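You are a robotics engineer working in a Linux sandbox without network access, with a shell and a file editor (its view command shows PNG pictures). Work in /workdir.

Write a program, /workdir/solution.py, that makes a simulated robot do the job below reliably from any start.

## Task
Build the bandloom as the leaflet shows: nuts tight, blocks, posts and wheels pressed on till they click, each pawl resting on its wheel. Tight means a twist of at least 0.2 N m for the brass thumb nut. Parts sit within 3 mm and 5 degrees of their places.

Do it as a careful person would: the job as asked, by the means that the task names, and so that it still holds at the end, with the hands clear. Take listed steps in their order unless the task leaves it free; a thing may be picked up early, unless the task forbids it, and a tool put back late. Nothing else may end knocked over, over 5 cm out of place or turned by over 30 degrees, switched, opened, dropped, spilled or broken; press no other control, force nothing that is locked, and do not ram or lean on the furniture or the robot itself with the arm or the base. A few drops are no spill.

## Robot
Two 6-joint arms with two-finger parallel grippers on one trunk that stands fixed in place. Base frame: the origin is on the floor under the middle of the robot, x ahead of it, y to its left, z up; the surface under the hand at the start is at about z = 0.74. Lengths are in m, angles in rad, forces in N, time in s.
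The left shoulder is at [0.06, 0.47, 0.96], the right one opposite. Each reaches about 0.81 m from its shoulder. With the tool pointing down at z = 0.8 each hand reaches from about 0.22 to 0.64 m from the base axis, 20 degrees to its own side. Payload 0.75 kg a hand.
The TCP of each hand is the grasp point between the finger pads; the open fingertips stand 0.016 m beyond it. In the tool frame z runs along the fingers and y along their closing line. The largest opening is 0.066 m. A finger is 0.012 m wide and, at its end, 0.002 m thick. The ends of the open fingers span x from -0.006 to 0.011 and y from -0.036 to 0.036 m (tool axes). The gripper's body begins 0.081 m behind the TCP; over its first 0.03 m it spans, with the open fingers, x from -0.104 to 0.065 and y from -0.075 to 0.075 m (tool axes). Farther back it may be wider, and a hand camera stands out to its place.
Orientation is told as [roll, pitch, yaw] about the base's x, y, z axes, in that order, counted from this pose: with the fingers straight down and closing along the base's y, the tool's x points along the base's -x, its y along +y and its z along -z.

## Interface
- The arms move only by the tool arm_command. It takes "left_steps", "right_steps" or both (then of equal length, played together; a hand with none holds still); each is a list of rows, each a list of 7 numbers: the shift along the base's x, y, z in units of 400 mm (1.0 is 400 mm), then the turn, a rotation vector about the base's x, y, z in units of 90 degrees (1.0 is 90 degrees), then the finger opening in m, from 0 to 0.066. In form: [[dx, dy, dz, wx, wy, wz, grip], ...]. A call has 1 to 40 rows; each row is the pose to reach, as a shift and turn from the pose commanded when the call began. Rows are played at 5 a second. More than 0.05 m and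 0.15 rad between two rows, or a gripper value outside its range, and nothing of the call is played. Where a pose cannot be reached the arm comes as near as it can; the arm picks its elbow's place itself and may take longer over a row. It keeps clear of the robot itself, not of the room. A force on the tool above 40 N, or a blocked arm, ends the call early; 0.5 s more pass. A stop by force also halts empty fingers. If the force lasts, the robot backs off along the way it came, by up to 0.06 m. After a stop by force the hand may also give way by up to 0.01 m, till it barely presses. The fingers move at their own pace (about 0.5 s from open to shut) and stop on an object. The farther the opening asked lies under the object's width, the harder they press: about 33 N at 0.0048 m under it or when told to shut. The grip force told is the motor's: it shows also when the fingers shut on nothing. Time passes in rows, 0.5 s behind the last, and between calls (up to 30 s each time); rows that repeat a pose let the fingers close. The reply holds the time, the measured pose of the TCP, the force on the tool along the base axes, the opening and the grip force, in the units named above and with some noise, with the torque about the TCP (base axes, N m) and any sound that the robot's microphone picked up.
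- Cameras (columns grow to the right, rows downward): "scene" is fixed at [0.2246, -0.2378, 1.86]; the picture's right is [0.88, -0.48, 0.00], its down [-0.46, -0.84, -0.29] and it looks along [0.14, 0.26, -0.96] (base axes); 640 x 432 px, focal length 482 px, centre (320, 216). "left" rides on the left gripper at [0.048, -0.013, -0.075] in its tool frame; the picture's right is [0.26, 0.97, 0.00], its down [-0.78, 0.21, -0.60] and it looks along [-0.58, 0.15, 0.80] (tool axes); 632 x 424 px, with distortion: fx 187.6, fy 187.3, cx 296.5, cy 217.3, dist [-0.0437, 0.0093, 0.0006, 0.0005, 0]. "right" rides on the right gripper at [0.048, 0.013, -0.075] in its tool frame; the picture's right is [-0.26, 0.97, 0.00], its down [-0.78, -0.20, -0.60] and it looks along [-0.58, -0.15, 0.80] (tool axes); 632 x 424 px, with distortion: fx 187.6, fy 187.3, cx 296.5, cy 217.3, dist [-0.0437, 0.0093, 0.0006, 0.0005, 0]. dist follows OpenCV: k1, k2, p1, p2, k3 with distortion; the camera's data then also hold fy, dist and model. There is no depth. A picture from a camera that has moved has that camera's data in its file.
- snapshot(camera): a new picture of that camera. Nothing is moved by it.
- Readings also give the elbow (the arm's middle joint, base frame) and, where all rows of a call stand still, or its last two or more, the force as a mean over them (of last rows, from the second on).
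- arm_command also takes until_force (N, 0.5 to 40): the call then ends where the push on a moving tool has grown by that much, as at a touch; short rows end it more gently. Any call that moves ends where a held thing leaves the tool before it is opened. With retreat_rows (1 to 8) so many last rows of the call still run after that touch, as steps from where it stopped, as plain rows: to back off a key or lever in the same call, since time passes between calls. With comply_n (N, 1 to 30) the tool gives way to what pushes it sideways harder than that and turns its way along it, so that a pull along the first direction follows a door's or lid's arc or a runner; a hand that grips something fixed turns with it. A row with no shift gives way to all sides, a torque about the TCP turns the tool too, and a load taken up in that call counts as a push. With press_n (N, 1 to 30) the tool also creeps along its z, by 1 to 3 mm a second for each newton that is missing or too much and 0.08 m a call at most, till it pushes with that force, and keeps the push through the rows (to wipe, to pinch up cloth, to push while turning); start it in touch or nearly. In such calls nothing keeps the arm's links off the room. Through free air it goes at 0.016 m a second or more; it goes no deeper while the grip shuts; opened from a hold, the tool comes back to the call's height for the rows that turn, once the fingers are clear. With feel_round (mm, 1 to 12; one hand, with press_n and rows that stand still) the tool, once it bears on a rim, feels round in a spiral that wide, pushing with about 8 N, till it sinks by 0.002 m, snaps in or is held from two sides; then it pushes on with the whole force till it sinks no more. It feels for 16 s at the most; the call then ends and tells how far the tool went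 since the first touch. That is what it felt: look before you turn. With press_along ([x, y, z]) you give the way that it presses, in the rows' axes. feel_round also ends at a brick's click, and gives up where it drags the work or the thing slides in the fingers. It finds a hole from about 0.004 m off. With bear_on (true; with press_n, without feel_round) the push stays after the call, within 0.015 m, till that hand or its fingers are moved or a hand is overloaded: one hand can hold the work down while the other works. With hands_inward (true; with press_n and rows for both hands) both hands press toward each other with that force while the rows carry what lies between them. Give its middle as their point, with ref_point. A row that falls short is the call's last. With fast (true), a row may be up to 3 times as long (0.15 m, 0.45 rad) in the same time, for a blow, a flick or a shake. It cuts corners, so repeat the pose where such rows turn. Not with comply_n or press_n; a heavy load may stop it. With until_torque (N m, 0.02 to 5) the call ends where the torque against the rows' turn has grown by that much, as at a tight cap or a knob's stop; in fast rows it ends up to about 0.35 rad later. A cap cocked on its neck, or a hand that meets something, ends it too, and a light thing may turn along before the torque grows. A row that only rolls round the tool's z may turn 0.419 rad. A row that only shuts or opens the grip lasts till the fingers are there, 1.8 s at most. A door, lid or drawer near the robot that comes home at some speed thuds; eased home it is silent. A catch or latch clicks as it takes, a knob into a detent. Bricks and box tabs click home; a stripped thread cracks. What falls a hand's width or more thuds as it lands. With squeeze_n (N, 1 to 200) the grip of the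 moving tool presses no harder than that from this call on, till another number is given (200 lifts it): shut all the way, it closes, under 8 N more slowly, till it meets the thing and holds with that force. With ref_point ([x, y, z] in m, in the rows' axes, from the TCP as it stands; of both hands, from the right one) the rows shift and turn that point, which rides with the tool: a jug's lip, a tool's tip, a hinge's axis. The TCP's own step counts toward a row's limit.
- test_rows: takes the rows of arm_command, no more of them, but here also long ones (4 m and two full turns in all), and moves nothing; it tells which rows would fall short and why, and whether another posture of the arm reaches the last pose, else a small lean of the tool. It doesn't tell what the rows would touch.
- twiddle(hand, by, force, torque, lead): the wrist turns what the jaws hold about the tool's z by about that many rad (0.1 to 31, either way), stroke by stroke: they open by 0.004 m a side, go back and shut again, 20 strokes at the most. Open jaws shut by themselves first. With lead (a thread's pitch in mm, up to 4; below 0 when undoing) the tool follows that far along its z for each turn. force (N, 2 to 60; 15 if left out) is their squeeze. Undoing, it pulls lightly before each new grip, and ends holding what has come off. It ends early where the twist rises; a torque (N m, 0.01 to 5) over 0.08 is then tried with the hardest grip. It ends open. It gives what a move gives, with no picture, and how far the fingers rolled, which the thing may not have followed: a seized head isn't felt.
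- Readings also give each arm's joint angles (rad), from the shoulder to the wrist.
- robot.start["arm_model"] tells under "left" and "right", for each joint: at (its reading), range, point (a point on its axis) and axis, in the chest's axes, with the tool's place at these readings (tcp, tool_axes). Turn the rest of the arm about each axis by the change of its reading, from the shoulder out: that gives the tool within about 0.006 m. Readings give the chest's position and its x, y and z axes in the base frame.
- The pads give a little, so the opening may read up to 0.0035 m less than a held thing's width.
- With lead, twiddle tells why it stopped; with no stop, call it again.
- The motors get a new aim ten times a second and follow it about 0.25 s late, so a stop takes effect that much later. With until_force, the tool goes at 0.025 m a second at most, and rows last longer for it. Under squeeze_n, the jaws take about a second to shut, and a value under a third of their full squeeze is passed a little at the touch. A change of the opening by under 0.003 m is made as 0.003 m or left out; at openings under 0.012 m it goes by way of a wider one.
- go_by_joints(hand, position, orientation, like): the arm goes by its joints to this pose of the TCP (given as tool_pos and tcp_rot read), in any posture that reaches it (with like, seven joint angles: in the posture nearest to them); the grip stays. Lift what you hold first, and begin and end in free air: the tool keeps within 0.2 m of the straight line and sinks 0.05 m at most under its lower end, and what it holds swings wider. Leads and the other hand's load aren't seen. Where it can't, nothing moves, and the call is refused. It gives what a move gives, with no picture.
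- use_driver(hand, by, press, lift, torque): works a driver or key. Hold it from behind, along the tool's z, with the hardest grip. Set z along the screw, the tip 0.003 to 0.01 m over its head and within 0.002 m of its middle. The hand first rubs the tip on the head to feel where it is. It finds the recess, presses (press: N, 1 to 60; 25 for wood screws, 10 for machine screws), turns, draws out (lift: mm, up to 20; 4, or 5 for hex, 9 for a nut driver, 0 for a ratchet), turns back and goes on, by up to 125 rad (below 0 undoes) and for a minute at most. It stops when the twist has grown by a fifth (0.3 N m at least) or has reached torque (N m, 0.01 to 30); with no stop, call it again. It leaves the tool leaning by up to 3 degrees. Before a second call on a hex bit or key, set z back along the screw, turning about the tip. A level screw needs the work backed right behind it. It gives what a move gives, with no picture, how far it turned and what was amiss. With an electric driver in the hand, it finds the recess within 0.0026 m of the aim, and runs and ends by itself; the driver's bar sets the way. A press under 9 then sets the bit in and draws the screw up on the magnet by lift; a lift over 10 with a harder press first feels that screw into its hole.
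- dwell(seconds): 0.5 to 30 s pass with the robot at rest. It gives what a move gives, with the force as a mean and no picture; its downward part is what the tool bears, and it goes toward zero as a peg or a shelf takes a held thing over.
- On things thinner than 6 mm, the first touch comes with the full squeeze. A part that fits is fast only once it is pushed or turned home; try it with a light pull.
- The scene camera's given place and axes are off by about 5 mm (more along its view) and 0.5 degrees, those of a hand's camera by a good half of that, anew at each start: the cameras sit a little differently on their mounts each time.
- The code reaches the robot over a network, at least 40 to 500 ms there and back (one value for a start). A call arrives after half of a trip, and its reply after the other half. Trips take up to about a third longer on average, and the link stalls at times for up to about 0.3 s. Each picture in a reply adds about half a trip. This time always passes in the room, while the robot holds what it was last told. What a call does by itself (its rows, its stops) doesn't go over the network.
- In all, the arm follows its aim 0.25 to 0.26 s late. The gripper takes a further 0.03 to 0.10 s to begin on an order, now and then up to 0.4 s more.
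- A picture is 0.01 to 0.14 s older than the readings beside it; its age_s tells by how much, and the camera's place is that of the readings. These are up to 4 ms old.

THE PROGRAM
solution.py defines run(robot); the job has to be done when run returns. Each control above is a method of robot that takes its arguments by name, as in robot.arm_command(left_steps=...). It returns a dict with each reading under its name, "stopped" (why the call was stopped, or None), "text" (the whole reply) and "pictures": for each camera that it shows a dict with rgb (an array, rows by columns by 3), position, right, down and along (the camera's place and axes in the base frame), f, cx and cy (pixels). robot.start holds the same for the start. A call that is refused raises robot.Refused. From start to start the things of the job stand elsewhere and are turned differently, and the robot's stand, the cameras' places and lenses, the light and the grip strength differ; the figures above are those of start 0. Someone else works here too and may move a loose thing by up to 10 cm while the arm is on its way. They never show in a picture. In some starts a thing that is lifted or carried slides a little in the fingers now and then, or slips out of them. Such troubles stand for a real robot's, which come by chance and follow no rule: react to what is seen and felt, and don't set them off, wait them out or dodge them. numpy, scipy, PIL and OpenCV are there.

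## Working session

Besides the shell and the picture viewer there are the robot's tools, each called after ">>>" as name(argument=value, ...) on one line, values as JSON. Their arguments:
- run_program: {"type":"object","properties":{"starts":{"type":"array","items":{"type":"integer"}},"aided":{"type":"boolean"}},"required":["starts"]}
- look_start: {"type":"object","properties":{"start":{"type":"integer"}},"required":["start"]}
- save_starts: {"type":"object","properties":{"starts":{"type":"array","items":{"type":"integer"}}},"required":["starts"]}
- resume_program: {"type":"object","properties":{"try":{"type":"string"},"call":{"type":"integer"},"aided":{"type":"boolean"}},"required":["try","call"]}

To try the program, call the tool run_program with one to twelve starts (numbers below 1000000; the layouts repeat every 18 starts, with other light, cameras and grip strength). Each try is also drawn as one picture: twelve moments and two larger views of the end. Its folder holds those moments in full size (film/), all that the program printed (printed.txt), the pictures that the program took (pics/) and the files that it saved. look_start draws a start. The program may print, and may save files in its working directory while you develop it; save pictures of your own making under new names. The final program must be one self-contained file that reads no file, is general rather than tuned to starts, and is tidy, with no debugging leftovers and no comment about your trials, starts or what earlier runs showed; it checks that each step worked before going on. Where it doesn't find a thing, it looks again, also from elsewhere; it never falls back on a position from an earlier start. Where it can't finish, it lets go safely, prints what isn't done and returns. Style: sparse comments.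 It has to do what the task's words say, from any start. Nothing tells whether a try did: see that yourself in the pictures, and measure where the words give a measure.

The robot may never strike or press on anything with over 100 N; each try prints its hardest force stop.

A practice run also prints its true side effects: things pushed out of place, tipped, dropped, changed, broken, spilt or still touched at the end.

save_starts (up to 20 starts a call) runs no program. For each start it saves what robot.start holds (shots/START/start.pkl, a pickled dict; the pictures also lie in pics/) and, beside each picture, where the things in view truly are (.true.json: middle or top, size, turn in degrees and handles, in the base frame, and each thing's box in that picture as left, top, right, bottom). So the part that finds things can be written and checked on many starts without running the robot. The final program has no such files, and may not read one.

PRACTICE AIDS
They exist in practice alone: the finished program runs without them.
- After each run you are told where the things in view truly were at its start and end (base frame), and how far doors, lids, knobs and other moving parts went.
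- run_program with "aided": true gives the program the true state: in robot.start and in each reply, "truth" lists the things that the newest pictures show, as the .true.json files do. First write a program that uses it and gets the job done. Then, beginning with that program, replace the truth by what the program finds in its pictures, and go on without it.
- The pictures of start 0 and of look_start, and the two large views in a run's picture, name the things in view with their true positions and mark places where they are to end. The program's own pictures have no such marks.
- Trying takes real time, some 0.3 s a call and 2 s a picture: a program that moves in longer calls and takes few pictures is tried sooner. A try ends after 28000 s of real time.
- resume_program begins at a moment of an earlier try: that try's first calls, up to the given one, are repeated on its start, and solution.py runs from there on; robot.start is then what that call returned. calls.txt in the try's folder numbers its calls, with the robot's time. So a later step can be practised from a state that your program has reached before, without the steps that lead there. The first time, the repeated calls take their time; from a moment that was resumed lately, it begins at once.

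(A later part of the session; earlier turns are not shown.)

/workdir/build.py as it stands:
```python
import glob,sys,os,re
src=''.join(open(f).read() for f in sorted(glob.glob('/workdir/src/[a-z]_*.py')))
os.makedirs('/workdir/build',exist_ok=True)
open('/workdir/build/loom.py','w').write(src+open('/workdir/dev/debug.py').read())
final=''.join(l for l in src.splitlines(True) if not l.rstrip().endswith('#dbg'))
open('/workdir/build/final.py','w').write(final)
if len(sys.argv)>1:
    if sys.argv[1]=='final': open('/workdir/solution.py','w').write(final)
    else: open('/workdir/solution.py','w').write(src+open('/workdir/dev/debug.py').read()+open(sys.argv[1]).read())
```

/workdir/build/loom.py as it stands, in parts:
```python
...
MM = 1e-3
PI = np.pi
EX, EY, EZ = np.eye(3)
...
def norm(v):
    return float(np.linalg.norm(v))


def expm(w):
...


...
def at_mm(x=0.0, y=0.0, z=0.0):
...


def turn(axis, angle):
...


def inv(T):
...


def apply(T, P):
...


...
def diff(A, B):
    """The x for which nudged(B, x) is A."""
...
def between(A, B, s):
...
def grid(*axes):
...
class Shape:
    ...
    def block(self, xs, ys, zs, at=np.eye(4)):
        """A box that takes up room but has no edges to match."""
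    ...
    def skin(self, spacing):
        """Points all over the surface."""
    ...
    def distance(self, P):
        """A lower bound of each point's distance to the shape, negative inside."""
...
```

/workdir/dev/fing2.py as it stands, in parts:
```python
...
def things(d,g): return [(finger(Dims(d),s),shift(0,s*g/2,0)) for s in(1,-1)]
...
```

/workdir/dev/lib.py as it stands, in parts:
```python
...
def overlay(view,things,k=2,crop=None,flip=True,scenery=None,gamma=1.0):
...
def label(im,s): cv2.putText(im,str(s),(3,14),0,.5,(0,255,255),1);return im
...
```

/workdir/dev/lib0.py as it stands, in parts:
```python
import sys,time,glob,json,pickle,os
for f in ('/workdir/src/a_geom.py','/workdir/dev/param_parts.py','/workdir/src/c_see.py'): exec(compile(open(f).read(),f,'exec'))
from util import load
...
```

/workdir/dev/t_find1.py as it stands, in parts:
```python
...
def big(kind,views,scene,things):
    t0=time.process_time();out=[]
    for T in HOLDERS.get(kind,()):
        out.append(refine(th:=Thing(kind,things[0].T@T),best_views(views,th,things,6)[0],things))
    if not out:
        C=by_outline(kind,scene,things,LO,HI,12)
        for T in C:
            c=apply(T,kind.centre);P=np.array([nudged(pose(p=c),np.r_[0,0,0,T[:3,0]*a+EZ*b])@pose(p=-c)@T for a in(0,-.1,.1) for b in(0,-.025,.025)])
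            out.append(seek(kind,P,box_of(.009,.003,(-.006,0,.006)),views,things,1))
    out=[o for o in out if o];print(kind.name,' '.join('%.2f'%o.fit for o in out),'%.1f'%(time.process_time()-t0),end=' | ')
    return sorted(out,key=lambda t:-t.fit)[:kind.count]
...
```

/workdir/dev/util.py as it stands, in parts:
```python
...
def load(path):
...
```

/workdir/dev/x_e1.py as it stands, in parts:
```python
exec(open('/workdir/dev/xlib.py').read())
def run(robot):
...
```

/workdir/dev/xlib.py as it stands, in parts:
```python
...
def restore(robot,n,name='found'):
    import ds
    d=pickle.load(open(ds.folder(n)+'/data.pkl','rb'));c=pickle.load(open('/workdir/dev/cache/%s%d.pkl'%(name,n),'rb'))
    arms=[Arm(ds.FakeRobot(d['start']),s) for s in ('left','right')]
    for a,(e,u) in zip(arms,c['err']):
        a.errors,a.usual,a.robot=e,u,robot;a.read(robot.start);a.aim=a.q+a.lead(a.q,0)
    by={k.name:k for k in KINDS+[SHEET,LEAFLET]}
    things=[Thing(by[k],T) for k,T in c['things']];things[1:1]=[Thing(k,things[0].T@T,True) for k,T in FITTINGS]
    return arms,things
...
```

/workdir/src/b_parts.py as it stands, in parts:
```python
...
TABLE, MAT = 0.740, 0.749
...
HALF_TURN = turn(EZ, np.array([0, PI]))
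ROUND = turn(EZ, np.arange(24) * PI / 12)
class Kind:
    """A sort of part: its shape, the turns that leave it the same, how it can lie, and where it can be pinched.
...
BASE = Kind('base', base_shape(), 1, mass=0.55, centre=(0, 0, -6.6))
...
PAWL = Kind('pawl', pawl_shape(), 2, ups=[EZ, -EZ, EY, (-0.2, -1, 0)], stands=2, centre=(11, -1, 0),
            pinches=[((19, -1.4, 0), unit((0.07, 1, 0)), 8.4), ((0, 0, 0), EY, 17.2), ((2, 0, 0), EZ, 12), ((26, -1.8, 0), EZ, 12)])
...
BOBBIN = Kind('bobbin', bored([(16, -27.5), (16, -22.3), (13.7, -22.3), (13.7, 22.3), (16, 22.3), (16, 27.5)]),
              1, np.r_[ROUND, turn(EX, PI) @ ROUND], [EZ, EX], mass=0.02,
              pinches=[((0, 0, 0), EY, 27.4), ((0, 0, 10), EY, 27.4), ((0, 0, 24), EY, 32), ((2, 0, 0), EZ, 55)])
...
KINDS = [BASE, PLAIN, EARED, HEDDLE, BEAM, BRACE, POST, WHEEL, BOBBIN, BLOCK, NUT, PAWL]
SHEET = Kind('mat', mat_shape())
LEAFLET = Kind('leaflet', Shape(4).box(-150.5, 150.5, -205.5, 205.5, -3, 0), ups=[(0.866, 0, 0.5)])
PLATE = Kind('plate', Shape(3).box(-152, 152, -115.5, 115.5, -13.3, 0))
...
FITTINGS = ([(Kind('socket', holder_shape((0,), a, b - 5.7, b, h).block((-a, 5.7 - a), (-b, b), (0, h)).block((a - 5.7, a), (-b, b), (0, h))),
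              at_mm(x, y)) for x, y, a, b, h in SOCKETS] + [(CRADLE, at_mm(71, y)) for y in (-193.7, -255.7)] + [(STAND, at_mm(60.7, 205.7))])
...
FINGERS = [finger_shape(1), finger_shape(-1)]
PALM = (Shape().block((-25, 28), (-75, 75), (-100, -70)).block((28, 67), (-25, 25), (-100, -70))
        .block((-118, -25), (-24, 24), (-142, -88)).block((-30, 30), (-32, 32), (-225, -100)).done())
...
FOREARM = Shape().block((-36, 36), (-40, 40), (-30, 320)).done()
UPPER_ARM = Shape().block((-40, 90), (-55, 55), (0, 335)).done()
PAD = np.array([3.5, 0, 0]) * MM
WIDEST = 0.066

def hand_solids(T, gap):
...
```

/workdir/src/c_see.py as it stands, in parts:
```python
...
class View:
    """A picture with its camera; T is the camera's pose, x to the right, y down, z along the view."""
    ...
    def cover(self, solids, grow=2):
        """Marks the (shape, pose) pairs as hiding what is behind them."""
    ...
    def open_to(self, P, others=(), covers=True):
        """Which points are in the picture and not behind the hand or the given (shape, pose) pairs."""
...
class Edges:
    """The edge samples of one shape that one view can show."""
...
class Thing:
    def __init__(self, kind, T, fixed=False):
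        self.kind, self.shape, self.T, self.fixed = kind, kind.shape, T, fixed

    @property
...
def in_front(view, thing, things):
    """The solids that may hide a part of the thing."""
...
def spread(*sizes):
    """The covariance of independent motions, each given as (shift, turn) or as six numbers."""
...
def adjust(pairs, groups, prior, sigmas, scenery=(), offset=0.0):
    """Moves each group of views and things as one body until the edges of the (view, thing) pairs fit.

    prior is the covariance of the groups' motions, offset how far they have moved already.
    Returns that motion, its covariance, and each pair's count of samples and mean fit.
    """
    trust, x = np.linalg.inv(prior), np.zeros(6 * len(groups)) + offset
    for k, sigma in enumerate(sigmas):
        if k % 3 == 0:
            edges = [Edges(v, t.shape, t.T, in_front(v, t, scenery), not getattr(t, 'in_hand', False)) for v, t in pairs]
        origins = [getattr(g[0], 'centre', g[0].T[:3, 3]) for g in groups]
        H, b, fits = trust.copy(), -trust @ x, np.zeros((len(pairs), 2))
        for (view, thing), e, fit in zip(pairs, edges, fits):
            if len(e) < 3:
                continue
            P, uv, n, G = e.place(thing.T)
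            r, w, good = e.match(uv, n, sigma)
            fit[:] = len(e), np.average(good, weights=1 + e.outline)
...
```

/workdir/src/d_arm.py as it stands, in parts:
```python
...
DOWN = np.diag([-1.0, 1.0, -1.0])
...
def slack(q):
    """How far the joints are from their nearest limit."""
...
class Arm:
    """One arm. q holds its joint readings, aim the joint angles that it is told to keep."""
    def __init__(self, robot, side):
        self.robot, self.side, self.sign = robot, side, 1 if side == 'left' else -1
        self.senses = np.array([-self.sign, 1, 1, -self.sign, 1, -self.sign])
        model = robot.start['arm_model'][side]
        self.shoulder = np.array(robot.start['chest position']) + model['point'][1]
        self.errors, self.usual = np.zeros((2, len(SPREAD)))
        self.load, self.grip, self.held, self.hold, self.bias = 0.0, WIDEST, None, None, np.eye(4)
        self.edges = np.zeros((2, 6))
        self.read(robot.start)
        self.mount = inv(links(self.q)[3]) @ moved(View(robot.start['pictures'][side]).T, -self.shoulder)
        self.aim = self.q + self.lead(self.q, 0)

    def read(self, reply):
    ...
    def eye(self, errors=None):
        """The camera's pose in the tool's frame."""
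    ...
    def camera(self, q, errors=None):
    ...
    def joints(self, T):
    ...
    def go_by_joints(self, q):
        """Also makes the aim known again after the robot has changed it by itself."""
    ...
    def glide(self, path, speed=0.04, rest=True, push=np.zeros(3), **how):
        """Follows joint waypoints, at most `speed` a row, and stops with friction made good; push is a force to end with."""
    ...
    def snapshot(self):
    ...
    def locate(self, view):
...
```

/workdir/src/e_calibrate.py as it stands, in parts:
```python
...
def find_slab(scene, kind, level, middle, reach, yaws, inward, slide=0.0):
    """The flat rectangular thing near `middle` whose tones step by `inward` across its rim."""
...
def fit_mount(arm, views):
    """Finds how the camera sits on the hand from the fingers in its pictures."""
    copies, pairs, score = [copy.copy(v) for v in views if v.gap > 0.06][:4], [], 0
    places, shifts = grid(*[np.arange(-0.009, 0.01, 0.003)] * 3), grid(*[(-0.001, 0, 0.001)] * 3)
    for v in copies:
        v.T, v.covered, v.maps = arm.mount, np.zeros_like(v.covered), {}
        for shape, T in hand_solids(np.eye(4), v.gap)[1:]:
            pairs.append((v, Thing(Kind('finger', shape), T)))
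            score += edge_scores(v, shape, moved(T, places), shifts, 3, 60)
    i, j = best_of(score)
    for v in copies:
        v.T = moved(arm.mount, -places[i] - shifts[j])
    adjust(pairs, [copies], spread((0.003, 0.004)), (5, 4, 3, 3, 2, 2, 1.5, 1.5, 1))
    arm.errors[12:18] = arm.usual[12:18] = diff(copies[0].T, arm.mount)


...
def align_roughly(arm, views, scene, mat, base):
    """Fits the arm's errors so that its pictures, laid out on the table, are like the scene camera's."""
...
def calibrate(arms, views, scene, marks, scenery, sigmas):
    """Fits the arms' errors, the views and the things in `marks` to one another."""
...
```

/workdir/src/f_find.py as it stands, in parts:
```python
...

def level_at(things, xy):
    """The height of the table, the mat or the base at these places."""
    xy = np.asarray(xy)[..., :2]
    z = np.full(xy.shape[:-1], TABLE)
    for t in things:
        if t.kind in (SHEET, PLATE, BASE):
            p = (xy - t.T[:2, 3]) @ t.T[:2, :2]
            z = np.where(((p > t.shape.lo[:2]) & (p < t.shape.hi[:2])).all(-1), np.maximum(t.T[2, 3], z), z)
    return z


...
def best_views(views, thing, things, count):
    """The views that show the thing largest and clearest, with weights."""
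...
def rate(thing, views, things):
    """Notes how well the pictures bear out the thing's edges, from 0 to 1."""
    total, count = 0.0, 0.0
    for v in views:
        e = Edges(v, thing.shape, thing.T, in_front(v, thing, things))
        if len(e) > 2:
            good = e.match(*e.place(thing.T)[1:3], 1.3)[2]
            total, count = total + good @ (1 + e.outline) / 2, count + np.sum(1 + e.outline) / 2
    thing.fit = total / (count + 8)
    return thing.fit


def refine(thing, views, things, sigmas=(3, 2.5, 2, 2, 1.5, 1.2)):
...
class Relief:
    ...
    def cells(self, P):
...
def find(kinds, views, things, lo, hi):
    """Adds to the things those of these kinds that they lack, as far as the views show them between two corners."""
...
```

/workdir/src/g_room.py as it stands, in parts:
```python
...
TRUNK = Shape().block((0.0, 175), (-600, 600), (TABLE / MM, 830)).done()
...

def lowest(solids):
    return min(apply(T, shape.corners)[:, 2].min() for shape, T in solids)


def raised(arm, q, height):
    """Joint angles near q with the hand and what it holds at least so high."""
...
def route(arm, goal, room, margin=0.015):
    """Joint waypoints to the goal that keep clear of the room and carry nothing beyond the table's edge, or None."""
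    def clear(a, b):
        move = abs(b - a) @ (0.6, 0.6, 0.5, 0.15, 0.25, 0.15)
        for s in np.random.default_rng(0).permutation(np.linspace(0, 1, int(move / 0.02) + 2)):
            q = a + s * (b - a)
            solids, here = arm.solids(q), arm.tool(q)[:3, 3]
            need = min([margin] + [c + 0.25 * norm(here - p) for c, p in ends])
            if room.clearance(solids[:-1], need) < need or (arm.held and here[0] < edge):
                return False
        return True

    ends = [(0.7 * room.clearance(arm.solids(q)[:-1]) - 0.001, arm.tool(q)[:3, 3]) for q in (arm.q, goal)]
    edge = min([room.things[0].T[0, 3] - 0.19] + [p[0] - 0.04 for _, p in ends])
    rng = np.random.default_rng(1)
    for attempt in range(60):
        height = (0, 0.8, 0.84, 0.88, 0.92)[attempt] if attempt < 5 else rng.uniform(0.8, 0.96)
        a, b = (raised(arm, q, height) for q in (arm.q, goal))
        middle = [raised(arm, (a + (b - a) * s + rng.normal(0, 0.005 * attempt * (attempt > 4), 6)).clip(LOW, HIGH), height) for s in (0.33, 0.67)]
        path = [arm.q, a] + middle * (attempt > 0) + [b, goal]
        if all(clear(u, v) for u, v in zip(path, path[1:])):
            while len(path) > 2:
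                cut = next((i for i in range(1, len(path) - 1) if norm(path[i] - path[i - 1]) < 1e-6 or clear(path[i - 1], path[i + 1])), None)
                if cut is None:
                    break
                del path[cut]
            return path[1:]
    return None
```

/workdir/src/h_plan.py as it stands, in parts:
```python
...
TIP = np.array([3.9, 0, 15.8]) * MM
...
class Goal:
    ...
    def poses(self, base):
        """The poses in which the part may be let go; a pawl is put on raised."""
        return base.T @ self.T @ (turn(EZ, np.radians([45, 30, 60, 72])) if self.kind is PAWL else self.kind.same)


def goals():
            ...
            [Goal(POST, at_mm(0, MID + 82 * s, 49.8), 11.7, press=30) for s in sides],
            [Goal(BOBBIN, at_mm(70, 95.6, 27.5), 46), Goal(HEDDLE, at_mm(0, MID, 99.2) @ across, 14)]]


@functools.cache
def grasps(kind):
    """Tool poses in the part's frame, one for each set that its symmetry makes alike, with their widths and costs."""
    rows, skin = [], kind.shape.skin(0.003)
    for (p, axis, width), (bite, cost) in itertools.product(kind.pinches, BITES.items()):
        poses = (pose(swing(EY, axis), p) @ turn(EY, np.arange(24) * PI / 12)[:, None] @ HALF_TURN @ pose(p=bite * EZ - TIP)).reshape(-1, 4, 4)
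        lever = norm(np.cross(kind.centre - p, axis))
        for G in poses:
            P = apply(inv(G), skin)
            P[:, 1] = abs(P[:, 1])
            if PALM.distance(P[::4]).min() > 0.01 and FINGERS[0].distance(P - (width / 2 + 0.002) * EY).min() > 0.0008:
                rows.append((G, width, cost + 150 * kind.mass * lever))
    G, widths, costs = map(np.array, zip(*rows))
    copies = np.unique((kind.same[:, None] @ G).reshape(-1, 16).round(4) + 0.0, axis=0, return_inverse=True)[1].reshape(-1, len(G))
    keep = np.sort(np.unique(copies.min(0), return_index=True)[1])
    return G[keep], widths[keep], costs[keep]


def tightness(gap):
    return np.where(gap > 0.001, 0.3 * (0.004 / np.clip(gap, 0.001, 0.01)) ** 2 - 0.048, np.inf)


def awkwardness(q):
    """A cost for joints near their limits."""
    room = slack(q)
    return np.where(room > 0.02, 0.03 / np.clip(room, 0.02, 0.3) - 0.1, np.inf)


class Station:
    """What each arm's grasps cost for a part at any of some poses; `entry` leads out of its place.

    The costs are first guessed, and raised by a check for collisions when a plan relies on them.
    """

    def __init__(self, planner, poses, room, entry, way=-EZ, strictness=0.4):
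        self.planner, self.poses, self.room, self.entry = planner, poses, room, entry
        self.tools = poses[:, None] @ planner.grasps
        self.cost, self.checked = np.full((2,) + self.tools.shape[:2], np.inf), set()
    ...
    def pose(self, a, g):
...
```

```bash
cd /workdir; python - <<'E'
import re
s=open('src/g_room.py').read()
a=s.index('@functools.cache\ndef tiles');b=s.index('def lowest(')
s=s[:a]+'''@functools.cache
def tiles(shape):
    """The shape's surface points sorted into small patches: where each begins, its middle and its radius."""
    P = shape.skin(0.003 if shape.radius < 0.17 else 0.006 if shape.radius < 0.21 else 0.02).astype(np.float32)
    which = np.unique(np.floor(P / max(0.03, shape.radius / 5)), axis=0, return_inverse=True)[1].ravel()
    P, first = P[np.argsort(which)], np.cumsum(np.r_[0, np.bincount(which)])
    lo, hi = np.minimum.reduceat(P, first[:-1]), np.maximum.reduceat(P, first[:-1])
    return P, first, (lo + hi) / 2, np.linalg.norm(hi - lo, axis=1) / 2


class Room:
    """The table, the things on it and any other solids, as obstacles; nothing is to go below the floor."""

    def __init__(self, things, solids=(), floor=TABLE):
        self.things, self.floor, self.patches = things, floor, []
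        solids = [t.solid for t in things if t.kind is not SHEET] + list(solids) + [(TRUNK, np.eye(4))]
        for shape, T in solids:
            P, first = apply(np.float32(T), tiles(shape)[0]), tiles(shape)[1].tolist()
            self.patches += [P[i:j] for i, j in zip(first, first[1:])]
        self.middles = np.concatenate([apply(T, tiles(shape)[2]) for shape, T in solids])
        self.radii = np.concatenate([tiles(shape)[3] for shape, _ in solids])

    def clearance(self, solids, cap=0.02, ground=True):
        """The least distance of the (shape, pose) pairs from the obstacles, if it is under the cap."""
        for shape, T in solids:
            P = apply(T, shape.corners)
            if ground and P[:, 2].min() < self.floor + 0.03 + cap:
                cap = min(cap, (P[:, 2] - level_at(self.things, P).clip(self.floor)).min())
            M = (self.middles - T[:3, 3]) @ T[:3, :3]
            near = np.flatnonzero(np.maximum(shape.lo - M, M - shape.hi).max(1) < self.radii + cap)
            near = near[shape.distance(M[near]) < self.radii[near] + cap] if len(near) > 4 else near
            if len(near) and cap > 0:
                cap = min(cap, float(shape.distance((np.concatenate([self.patches[i] for i in near]) - T[:3, 3]) @ T[:3, :3]).min()))
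        return cap


'''+s[b:]
open('src/g_room.py','w').write(s)

s=open('src/c_see.py').read()
s=s.replace('''    def __init__(self, kind, T, fixed=False):
        self.kind, self.shape, self.T, self.fixed = kind, kind.shape, T, fixed
''','''    def __init__(self, kind, T):
        self.kind, self.shape, self.T = kind, kind.shape, T
        self.in_hand, self.fit, self.merit = False, 1.0, 1.0
''').replace("not getattr(t, 'in_hand', False)","not t.in_hand")
open('src/c_see.py','w').write(s)
s=open('src/f_find.py').read()
s=s.replace("e = Edges(v, thing.shape, thing.T, in_front(v, thing, things))","e = Edges(v, thing.shape, thing.T, in_front(v, thing, things), not thing.in_hand)")
s=s.replace('''def level_at(things, xy):''','''def level_at(things, xy):''')
open('src/f_find.py','w').write(s)
s=open('src/e_calibrate.py').read()
s=s.replace("Thing(Kind('finger', shape), T)","Thing(LIMBS[shape], T)")
open('src/e_calibrate.py','w').write(s)
s=open('src/b_parts.py').read()
s=s.replace('''PAD = np.array([3.5, 0, 0]) * MM
''','''LIMBS = {shape: Kind('limb', shape) for shape in FINGERS + [PALM, FOREARM, UPPER_ARM]}
''')
open('src/b_parts.py','w').write(s)
s=open('src/d_arm.py').read()
s=s.replace("self.load, self.grip, self.held, self.hold, self.bias = 0.0, WIDEST, None, None, np.eye(4)","self.grip, self.bias = WIDEST, np.eye(4)\n        self.held, self.hold, self.width, self.load = None, None, 0.0, 0.0")
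open('src/d_arm.py','w').write(s)
s=open('src/h_plan.py').read()
s=s.replace('''        """The poses in which the part may be let go; a pawl is put on raised."""
        return base.T @ self.T @ (turn(EZ, np.radians([45, 30, 60, 72])) if self.kind is PAWL else self.kind.same)
''','''        """The poses in which the part may be let go: a pawl raised, the bobbin half way down its spindle."""
        turns = turn(EZ, np.radians([45, 30, 60, 72])) if self.kind is PAWL else self.kind.same
        return base.T @ self.T @ at_mm(z=22 * (self.kind is BOBBIN)) @ turns
''').replace("at_mm(70, 95.6, 27.5), 46)","at_mm(70, 95.6, 27.5), 24)")
open('src/h_plan.py','w').write(s)
for f in ('dev/ds.py','dev/xlib.py'):
    s=open(f).read().replace("things[0].T@T,True)","things[0].T@T)");open(f,'w').write(s)
E
cat > src/i_eyes.py <<'E'


# ---------------------------------------------------------------- moving about and looking

LEANS = [(0, 0, 0)] + [(t * np.cos(a), t * np.sin(a), 0) for t in (0.3, 0.6, 0.85) for a in np.arange(8) * PI / 4]
STANCES = (expm(LEANS)[:, None] @ ROUND[::2, :3, :3] @ DOWN).reshape(-1, 3, 3)
NEAR, FAR = np.array([0.24, -0.56]), np.array([0.77, 0.84])


class Mishap(Exception):
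    """Something did not go as meant."""


class Eyes:
    """The arms with their cameras, and what is known of the table. The mat is the first of the things."""

    def __init__(self, robot):
        self.robot, self.arms = robot, [Arm(robot, 'left'), Arm(robot, 'right')]
        self.things, self.loom, self.scene = [], [], None
        self.rng = np.random.default_rng(0)

    @property
    def base(self):
        return self.loom[0]

    def other(self, arm):
        return self.arms[arm.sign > 0]

    def loose(self, kind=None):
        return [t for t in self.things if t.kind in ([kind] if kind else KINDS) and t not in self.loom and not t.in_hand]

    def room(self, *without, arm=None, floor=TABLE):
        return Room([t for t in self.things if t not in without and not t.in_hand], self.other(arm).solids() if arm else (), floor)

    def scenery(self):
        return self.things + [Thing(LIMBS[shape], T) for arm in self.arms for shape, T in arm.solids()[-5:-1]]

    def check(self, arm):
        """After a move: notes where the held part is, and whether it is still there."""
        thing = arm.held
        if thing:
            thing.T = arm.tool() @ arm.hold
            if arm.gap < 0.6 * arm.width:
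                arm.held, arm.load, thing.in_hand, thing.merit = None, 0.0, False, -1
                raise Mishap(f'the {thing.kind.name} slipped out')
        if arm.stopped:
            raise Mishap(f'the {arm.side} arm stopped: {arm.stopped}')

    def travel(self, arm, T, grip=None, floor=TABLE):
        arm.bias, arm.gap = np.eye(4), arm.gap if grip is None else grip
        path = route(arm, arm.joints(T), self.room(arm=arm, floor=floor))
        if path is None:
            raise Mishap(f'no way for the {arm.side} arm')
        arm.glide(path, grip=grip)
        self.check(arm)

    def line(self, arm, T, speed=0.01, **how):
        arm.glide(list(arm.joints(between(arm.tool(), T, np.array([0.5, 1])))), speed, **how)
        self.check(arm)

    def settle(self, arm, T, tolerance=0.0008):
        arm.settle(arm.joints(T), tolerance)
        self.check(arm)

    def park(self, arm, floor=TABLE):
        T = pose(expm(-1.1 * arm.sign * EZ) @ DOWN, (0.18, 0.23 * arm.sign, 1.0))
        if not arm.held and norm(arm.tool()[:3, 3] - T[:3, 3]) > 0.03:
            self.travel(arm, T, floor=floor)

    def overview(self):
        """A picture from the scene camera."""
        view = View(self.robot.snapshot(camera='scene')['pictures']['scene'])
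        view.T = self.scene.T if self.scene else view.T
        view.cover([solid for arm in self.arms for solid in arm.solids()])
        return view

    def tour(self, arm, spots, count, height, seen=None, variety=0.3):
        """Pictures of the spots from so many places, with the hand above the height; `seen` adds up how well each was shown."""
        seen, views = np.zeros(len(spots)) if seen is None else seen, []
        hand = np.concatenate([apply(T, shape.corners) for shape, T in hand_solids(np.eye(4), WIDEST)])
        R, own = STANCES[self.rng.integers(len(STANCES), size=4000)], spots[np.argsort(-arm.sign * spots[:, 1])[:len(spots) * 3 // 5 + 1]]
        xy = own[self.rng.integers(len(own), size=len(R)), :2] + self.rng.normal(0, 0.04, (len(R), 2))
        T = pose(R, np.c_[xy, height + 0.02 - (R[:, 2] @ hand.T).min(1) + self.rng.exponential(0.03, len(R)) * (height < 0.82)])
        T = T[(slack(arm.joints(T)) > 0.08) & (T[:, 0, 3] > 0.24)][:1200]
        lens = copy.copy(View(self.robot.start['pictures'][arm.side]))
        lens.T = arm.eye()
        lens.cover(hand_solids(np.eye(4), WIDEST)[1:])
        X = apply(np.float32(inv(T @ arm.eye())), np.float32(spots))
        uv, far = lens.lens(X), np.linalg.norm(X, axis=2)
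        shown = ((uv > 12) & (uv < lens.size - 12)).all(-1) & ~lens.covered.ravel()[lens.cells(uv)] & (X[..., 2] > 0.4 * far)
        worth = shown * ((T @ arm.eye())[:, 2:3, 3] - MAT) / far * (0.2 / far.clip(0.12)) ** 2 * min(1, len(spots) / 100 + 0.2)
        room, q, novelty = self.room(arm=arm), arm.joints(T), np.full(len(T), 1.5)
        self.park(self.other(arm), height)
        while len(views) < count and novelty.any():
            i = np.argmax((1 - np.exp(-worth)) @ np.exp(-seen) * novelty ** variety + 1e-9 * novelty)
            novelty[i] = 0
            if room.clearance(hand_solids(T[i], WIDEST), 0.025) >= 0.025:
                self.travel(arm, T[i], WIDEST, height)
                views.append(arm.snapshot())
                seen += worth[i] * views[-1].open_to(spots, [t.solid for t in self.loom])
                novelty = np.minimum(novelty, np.linalg.norm((q - q[i]) * (1, 1, 1, 1, 1.3, 0.5), axis=1))
        return views

    def survey(self):
        """Finds the mat and the base, calibrates the arms by them, and finds the parts."""
        for arm in self.arms:
            arm.go_by_joints(arm.joints(pose(expm(-1.1 * arm.sign * EZ) @ DOWN, (0.18, 0.23 * arm.sign, 1.0))))
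        scene = self.scene = self.overview()
        mat = find_slab(scene, SHEET, TABLE, (0.5, 0.1), (0.12, 0.22), (-0.24, 0.24), (-1.5, 0, -1.5), 0.18)
        plate = find_slab(scene, PLATE, MAT, mat.T[:2, 3], (0.1, 0.16), (0, PI), (0, 4, 0))
        self.things = [mat, find_slab(scene, LEAFLET, TABLE, mat.T[:2, 3] + (0.31, 0), (0.06, 0.17), (-0.33, 0.33), (-3, 0, 0.5))]
        spots = apply(mat.T, grid(np.arange(-0.17, 0.18, 0.04), np.arange(-0.43, 0.46, 0.04), [0.005]))
        seen, views = np.zeros(len(spots)), []
        for arm in self.arms:
            own = self.tour(arm, spots, 6, 0.86, seen, 1)
            fit_mount(arm, own)
            align_roughly(arm, [arm.locate(v) for v in own], scene, mat, plate)
            views += own
        for sigmas in ((9, 8, 7, 6, 5, 4), (4, 3, 3, 2, 2, 1.5)):
            calibrate(self.arms, [v.arm.locate(v) for v in views], scene, [mat, plate], [plate], sigmas)
        self.loom = [max((Thing(BASE, T) for T in plate.T @ HALF_TURN), key=lambda base: rate(base, views, []))]
        self.things += self.loom + [Thing(kind, mat.T @ T) for kind, T in FITTINGS]
        spots = apply(mat.T, grid(np.arange(-0.21, 0.24, 0.04), np.arange(-0.53, 0.66, 0.04), [0.005]))
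        spots = spots[level_at(self.things, spots) < MAT + 0.005]
        seen = np.zeros(len(spots))
        views += self.tour(self.arms[1], spots[spots[:, 1] < mat.T[1, 3] + 0.1], 8, 0.835)
        views += self.tour(self.arms[0], spots[spots[:, 1] > mat.T[1, 3] - 0.1], 5, 0.86)
        for sigmas in ((3, 2, 2, 1.5, 1.2, 1), (3, 2.5, 2, 1.5, 1.5, 1.2)):
            calibrate(self.arms, views, scene, [mat, self.base] + [t for t in self.loose() if t.fit > 0.52], self.things, sigmas)
            for thing, (_, T) in zip(self.things[3:], FITTINGS):
                thing.T = mat.T @ T
            self.things = [t for t in self.things if t.merit > 0.05]
            for thing in self.loose():
                refine(thing, best_views(views + [scene], thing, self.things, 6)[0], self.things)
            find(KINDS[1:], views + [scene], self.things, NEAR, FAR)
        log('survey', self, views)  #dbg

    def look(self, arm, *free):
        """Takes a picture with the hand, and corrects by it where the hand is, the free things, and the part in the hand."""
        view, scenery = arm.snapshot(), self.scenery()
        before = view.T
        marks = [t for t in self.things if t.kind in (SHEET, BASE) or t in free or t.kind in KINDS and not t.in_hand
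                 and t.merit > 0 and norm(t.centre - view.T[:3, 3]) < 0.12 + t.shape.radius]
        adjust([(view, t) for t in marks], [[view], self.loom] + [[t] for t in free],
               spread((0.0015, 0.006), (0.001, 0.001, 0.0002, 0.001, 0.001, 0.005), *[(0.0015, 0.03)] * len(free)), (3, 2.5, 2, 1.5, 1.2, 1), scenery)
        arm.bias = view.T @ inv(before) @ arm.bias
        if arm.held:
            self.look_in_hand(arm, view)
        log('look', self, view, marks, diff(view.T, before))  #dbg
        return view

    def look_in_hand(self, arm, view):
        thing, tool, scenery = arm.held, arm.tool(), self.scenery()
        thing.T, R = tool @ arm.hold, tool[:3, :3]
        motion = np.block([[R, np.cross(R.T, thing.centre - apply(tool, TIP)).T], [0 * R, R]])
        prior = motion @ spread((0.0015, 0.0003, 0.0015, 0.02, 0.05, 0.02)) @ motion.T
        adjust([(view, thing)], [[thing]], prior, (6, 5, 4, 3, 2, 1.5, 1.2, 1), scenery)
        rate(thing, [view], scenery)
        log('hold', diff(inv(tool) @ thing.T, arm.hold), thing.fit)  #dbg
        arm.hold = inv(tool) @ thing.T
E
cat > dev/debug.py <<'E'


import pickle, time, os, sys
np.set_printoptions(precision=4, suppress=True, linewidth=200)
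LOG, HOOKS = [], {}
def log(tag, *a):
    if tag in HOOKS: return HOOKS[tag](*a)
    if tag in ('play', 'glide', 'option'): LOG.append((tag,) + tuple({k: v for k, v in x.items() if k != 'pictures'} if isinstance(x, dict) else x.copy() if isinstance(x, np.ndarray) else x for x in a))
def savelog():
    pickle.dump(LOG, open('log.pkl', 'wb'))
E
cat > dev/harness.py <<'E'
# dev harness: call counting, checkpoints, overlays
import io, traceback, glob
sys.path.insert(0,'/workdir/dev')
def mm(x,k=1): return ' '.join('%.*f'%(k,v*1e3) for v in np.ravel(x))
OUT=open('trace.txt','a')
def say(*a): print('[%d]'%Proxy.n,*a,file=OUT,flush=True)
class Proxy:
    n=0;last=None
    def __init__(s,r): s.r=r;s.start=r.start;s.Refused=r.Refused
    def __getattr__(s,name):
        f=getattr(s.r,name)
        def call(**k):
            Proxy.n+=1
            try: out=f(**k)
            except s.Refused as e: say('REFUSED',name,str(e)[:200]);raise
            if 'left_tool_pos' in out:
                Proxy.last=(Proxy.n,key(out))
                extra=[l for l in out['text'].splitlines() if not any(l.startswith(p) for p in ('clock','left_','right_','chest'))]
                if extra or out['stopped']: say('  >>',name,out['stopped'] or '',' / '.join(extra)[:400])
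            return out
        return call
def key(r): return '%.1f_%s'%(r['clock'],'_'.join('%.4f'%x for x in np.r_[r['left_tool_pos'][:2],r['right_tool_pos'][:2]]))
NAMED={k.name+str(i):k for i,k in enumerate(KINDS+[SHEET,LEAFLET,PLATE]+[k for k,_ in FITTINGS])}
NAMED.update({'shape'+n:k.shape for n,k in list(NAMED.items())})
class Out(pickle.Pickler):
    def persistent_id(s,o):
        if isinstance(o,Proxy): return 'robot'
        if isinstance(o,(Kind,Shape)): return next(n for n,k in NAMED.items() if k is o)
    def reducer_override(s,o):
        if isinstance(o,View): o.maps={}
        if isinstance(o,type) and o.__module__==View.__module__: return str,('cls:'+o.__name__,)
        if type(o).__module__==View.__module__ and not isinstance(o,type) and not callable(o): return getattr,(Maker,type(o).__name__),o.__dict__
        return NotImplemented
class _Maker:
    def __getattr__(s,n): c=globals()[n];return c.__new__(c)
    def __reduce__(s): raise
Maker=_Maker()
Out.persistent_id0=Out.persistent_id
Out.persistent_id=lambda s,o:'maker' if o is Maker else s.persistent_id0(o)
def dump(o,path):
    with open(path,'wb') as f: Out(f).dump(o)
def undump(path,robot=None):
    class In(pickle.Unpickler):
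        def persistent_load(s,n): return robot if n=='robot' else Maker if n=='maker' else NAMED[n]
    return In(open(path,'rb')).load()
def checkpoint(job,what=''):
    os.makedirs('/workdir/dev/ck',exist_ok=True)
    dump((Proxy.last[0],job),'/workdir/dev/ck/%s.pkl'%Proxy.last[1]);say('== checkpoint',Proxy.last[0],what,'cpu %.0f'%time.process_time())
def on_look(job,view,marks,d):
    import lib
    held=[a.held for a in job.arms if a.held]
    im=lib.label(lib.overlay(view,marks+[h for h in held if h not in marks],1.5,(110,40,480,370),scenery=job.scenery(),gamma=.8),Proxy.n)
    cv2.imwrite('look%04d.jpg'%Proxy.n,im,[cv2.IMWRITE_JPEG_QUALITY,88]);say('  look',view.arm.side,mm(d))
    dump((job.things,job.loom,job.scenery()[len(job.things):] and None,view),'look%04d.pkl'%Proxy.n) if KEEP else 0
KEEP=False
def on_survey(job,views):
    dump((job,views),'survey.pkl')
    say(' '.join('%s %s'%(k.name[:3],','.join('%d'%(100*t.merit) for t in job.things if t.kind is k)+'-'*(k.count-sum(t.kind is k for t in job.things))) for k in KINDS[1:]))
HOOKS.update(look=on_look,survey=on_survey,checkpoint=checkpoint,say=say,hold=lambda d,f:say('  hold',mm(d),'fit %.2f'%f))
def begin(robot,cls):
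    robot=Proxy(robot)
    if robot.start['clock']>0:
        n,job=undump('/workdir/dev/ck/%s.pkl'%key(robot.start),robot);Proxy.n=n;Proxy.last=(n,key(robot.start))
        job.__class__=cls
        for a in job.arms: a.read(robot.start)
        return job,True
    return cls(robot),False
E
cat > dev/x_s.py <<'E'
exec(open('/workdir/dev/harness.py').read())
def run(robot):
    job,resumed=begin(robot,Eyes)
    job.survey()
    for a in job.arms: job.park(a)
    checkpoint(job)
    print(open('trace.txt').read()[-900:])
E
python build.py dev/x_s.py && python -c "import solution"; rm -f trace.txt
```

```text
(no output)
```

>>> run_program(starts=[0])

```text
start 0: the program crashed; ended at 169 s after 49 calls; force stops 0; side effects: none; picture: runs/019_start0/film.png
truly, at the start (base frame, m): band loom base middle [0.53, 0.092, 0.779], turned -90.0 degrees; eared loom side middle [0.431, 0.501, 0.793], turned 174.0 degrees; plain loom side middle [0.495, 0.367, 0.786], turned 180.0 degrees; notched brace middle [0.559, -0.226, 0.76], turned 0.0 degrees; round warp beam middle [0.558, -0.109, 0.771], turned -90.0 degrees; notched brace middle [0.593, -0.264, 0.76], turned -4.0 degrees; round warp beam middle [0.558, -0.171, 0.771], turned -90.0 degrees; orange pawl middle [0.357, -0.269, 0.755], turned 180.0 degrees; orange pawl middle [0.394, -0.363, 0.752], turned -107.0 degrees; white rigid heddle middle [0.555, 0.289, 0.794], turned -90.0 degrees; yellow weft bobbin middle [0.444, -0.389, 0.755], turned 178.0 degrees; brass thumb nut middle [0.359, 0.233, 0.756], turned 171.0 degrees; brass thumb nut middle [0.311, 0.344, 0.749], turned 175.0 degrees; black ratchet wheel middle [0.313, 0.107, 0.762], turned 105.0 degrees; black ratchet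 wheel middle [0.334, -0.192, 0.763], turned -144.0 degrees; bearing block middle [0.38, -0.073, 0.756], turned 170.0 degrees
truly, at the end (base frame, m): band loom base middle [0.53, 0.092, 0.779], turned -90.0 degrees; eared loom side middle [0.431, 0.501, 0.793], turned 174.0 degrees; plain loom side middle [0.495, 0.367, 0.786], turned 180.0 degrees; notched brace middle [0.559, -0.226, 0.76], turned 0.0 degrees; round warp beam middle [0.558, -0.109, 0.771], turned -90.0 degrees; notched brace middle [0.593, -0.264, 0.76], turned -4.0 degrees; round warp beam middle [0.558, -0.171, 0.771], turned -90.0 degrees; orange pawl middle [0.357, -0.269, 0.755], turned 180.0 degrees; orange pawl middle [0.394, -0.363, 0.752], turned -107.0 degrees; white rigid heddle middle [0.555, 0.289, 0.794], turned -90.0 degrees; yellow weft bobbin middle [0.444, -0.389, 0.755], turned 178.0 degrees; brass thumb nut middle [0.359, 0.233, 0.756], turned 171.0 degrees; brass thumb nut middle [0.311, 0.344, 0.749], turned 175.0 degrees; black ratchet wheel middle [0.313, 0.107, 0.762], turned 105.0 degrees; black ratchet wheel middle [0.334, -0.192, 0.763], turned -144.0 degrees; bearing block middle [0.38, -0.073, 0.756], turned 170.0 degrees
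Traceback (most recent call last):
  File "solution.py", line 1718, in run
    job.survey()
    ~~~~~~~~~~^^
  File "solution.py", line 1671, in survey
    views += self.tour(self.arms[0], spots[spots[:, 1] > mat.T[1, 3] - 0.1], 5, 0.86)
             ~~~~~~~~~^^^^^^^^^^^^^^^^^^^^^^^^^^^^^^^^^^^^^^^^^^^^^^^^^^^^^^^^^^^^^^^
  File "solution.py", line 1637, in tour
    self.park(self.other(arm), height)
    ~~~~~~~~~^^^^^^^^^^^^^^^^^^^^^^^^^
  File "solution.py", line 1612, in park
    self.travel(arm, T, floor=floor)
    ~~~~~~~~~~~^^^^^^^^^^^^^^^^^^^^^
  File "solution.py", line 1597, in travel
    raise Mishap(f'no way for the {arm.side} arm')
<run_path>.Mishap: no way for the right arm
```

```bash
cd /workdir; python - <<'E'
s=open('src/g_room.py').read()
s=s.replace('''    ends = [(0.7 * room.clearance(arm.solids(q)[:-1]) - 0.001, arm.tool(q)[:3, 3]) for q in (arm.q, goal)]
''','''    ends = [(room.clearance(arm.solids(q)[:-1]), arm.tool(q)[:3, 3]) for q in (arm.q, goal)]
    if ends[1][0] < 0 or slack(goal) < 0:
        return None
    ends = [(min(c, 0.7 * c) - 0.001, p) for c, p in ends]
''')
open('src/g_room.py','w').write(s)
s=open('src/i_eyes.py').read()
s=s.replace("        self.park(self.other(arm), height)\n","        self.park(self.other(arm))\n")
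s=s.replace('''(1, 1, 1, 1, 1.3, 0.5), axis=1))
        return views''','''(1, 1, 1, 1, 1.3, 0.5), axis=1))
        self.park(arm, height)
        return views''')
open('src/i_eyes.py','w').write(s)
E
python build.py dev/x_s.py; cat runs/019_start0/calls.txt | head -8; cat runs/019_start0/trace.txt | head
```

```text
1 1.7 s go_by_joints
2 3.2 s go_by_joints
3 3.3 s snapshot
4 8.0 s arm_command
5 8.1 s snapshot
6 16.7 s arm_command
7 16.8 s snapshot
8 25.8 s arm_command
[4]   >> arm_command  left joints allow a turn about the tool's z of: [1.745, -4.363]
[6]   >> arm_command  left joints allow a turn about the tool's z of: [5.934, -0.175]
[8]   >> arm_command  left joints allow a turn about the tool's z of: [1.396, -4.538]
[9]   >> arm_command  left joints allow a turn about the tool's z of: [0.698, -5.236]
[11]   >> arm_command  left joints allow a turn about the tool's z of: [4.014, -1.92]
[13]   >> arm_command  left joints allow a turn about the tool's z of: [4.887, -1.047]
[15]   >> arm_command  left joints allow a turn about the tool's z of: [2.443, -3.491]
[16]   >> arm_command  left joints allow a turn about the tool's z of: [1.571, -4.363]
[18]   >> arm_command  left joints allow a turn about the tool's z of: [2.967, -2.967]
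[19]   >> arm_command  right joints allow a turn about the tool's z of: [0.175, -5.76]
```

>>> run_program(starts=[0])

```text
start 0: the program ran to its end; ended at 201 s after 61 calls; force stops 0; side effects: none; picture: runs/020_start0/film.png
truly, at the start (base frame, m): band loom base middle [0.53, 0.092, 0.779], turned -90.0 degrees; eared loom side middle [0.431, 0.501, 0.793], turned 174.0 degrees; plain loom side middle [0.495, 0.367, 0.786], turned 180.0 degrees; notched brace middle [0.559, -0.226, 0.76], turned 0.0 degrees; round warp beam middle [0.558, -0.109, 0.771], turned -90.0 degrees; notched brace middle [0.593, -0.264, 0.76], turned -4.0 degrees; round warp beam middle [0.558, -0.171, 0.771], turned -90.0 degrees; orange pawl middle [0.357, -0.269, 0.755], turned 180.0 degrees; orange pawl middle [0.394, -0.363, 0.752], turned -107.0 degrees; white rigid heddle middle [0.555, 0.289, 0.794], turned -90.0 degrees; yellow weft bobbin middle [0.444, -0.389, 0.755], turned 178.0 degrees; brass thumb nut middle [0.359, 0.233, 0.756], turned 171.0 degrees; brass thumb nut middle [0.311, 0.344, 0.749], turned 175.0 degrees; black ratchet wheel middle [0.313, 0.107, 0.762], turned 105.0 degrees; black ratchet wheel middle [0.334, -0.192, 0.763], turned -144.0 degrees; bearing block middle [0.38, -0.073, 0.756], turned 170.0 degrees
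truly, at the end (base frame, m): band loom base middle [0.53, 0.092, 0.779], turned -90.0 degrees; eared loom side middle [0.431, 0.501, 0.793], turned 174.0 degrees; plain loom side middle [0.495, 0.367, 0.786], turned 180.0 degrees; notched brace middle [0.559, -0.226, 0.76], turned 0.0 degrees; round warp beam middle [0.558, -0.109, 0.771], turned -90.0 degrees; notched brace middle [0.593, -0.264, 0.76], turned -4.0 degrees; round warp beam middle [0.558, -0.171, 0.771], turned -90.0 degrees; orange pawl middle [0.357, -0.269, 0.755], turned 180.0 degrees; orange pawl middle [0.394, -0.363, 0.752], turned -107.0 degrees; white rigid heddle middle [0.555, 0.289, 0.794], turned -90.0 degrees; yellow weft bobbin middle [0.444, -0.389, 0.755], turned 178.0 degrees; brass thumb nut middle [0.359, 0.233, 0.756], turned 171.0 degrees; brass thumb nut middle [0.311, 0.344, 0.749], turned 175.0 degrees; black ratchet wheel middle [0.313, 0.107, 0.762], turned 105.0 degrees; black ratchet wheel middle [0.334, -0.192, 0.763], turned -144.0 degrees; bearing block middle [0.38, -0.073, 0.756], turned 170.0 degrees
d  right joints allow a turn about the tool's z of: [3.491, -2.443]
[49]   >> arm_command  right joints allow a turn about the tool's z of: [2.967, -2.967]
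[50]   >> arm_command  left joints allow a turn about the tool's z of: [3.665, -2.269]
[52]   >> arm_command  left joints allow a turn about the tool's z of: [1.571, -4.363]
[54]   >> arm_command  left joints allow a turn about the tool's z of: [5.76, -0.349]
[55]   >> arm_command  left joints allow a turn about the tool's z of: [5.76, -0.349]
[57]   >> arm_command  left joints allow a turn about the tool's z of: [2.793, -3.142]
[59]   >> arm_command  left joints allow a turn about the tool's z of: [0.873, -5.236]
[61]   >> arm_command  left joints allow a turn about the tool's z of: [2.967, -2.967]
[61] pla 30 ear 32 hed 33 bea 31,25 bra 46,32 pos 29,7 whe 15,13 bob -4 blo 39,33,20,15 nut 39,29 paw 35,3
[61] == checkpoint 61  cpu 31
```

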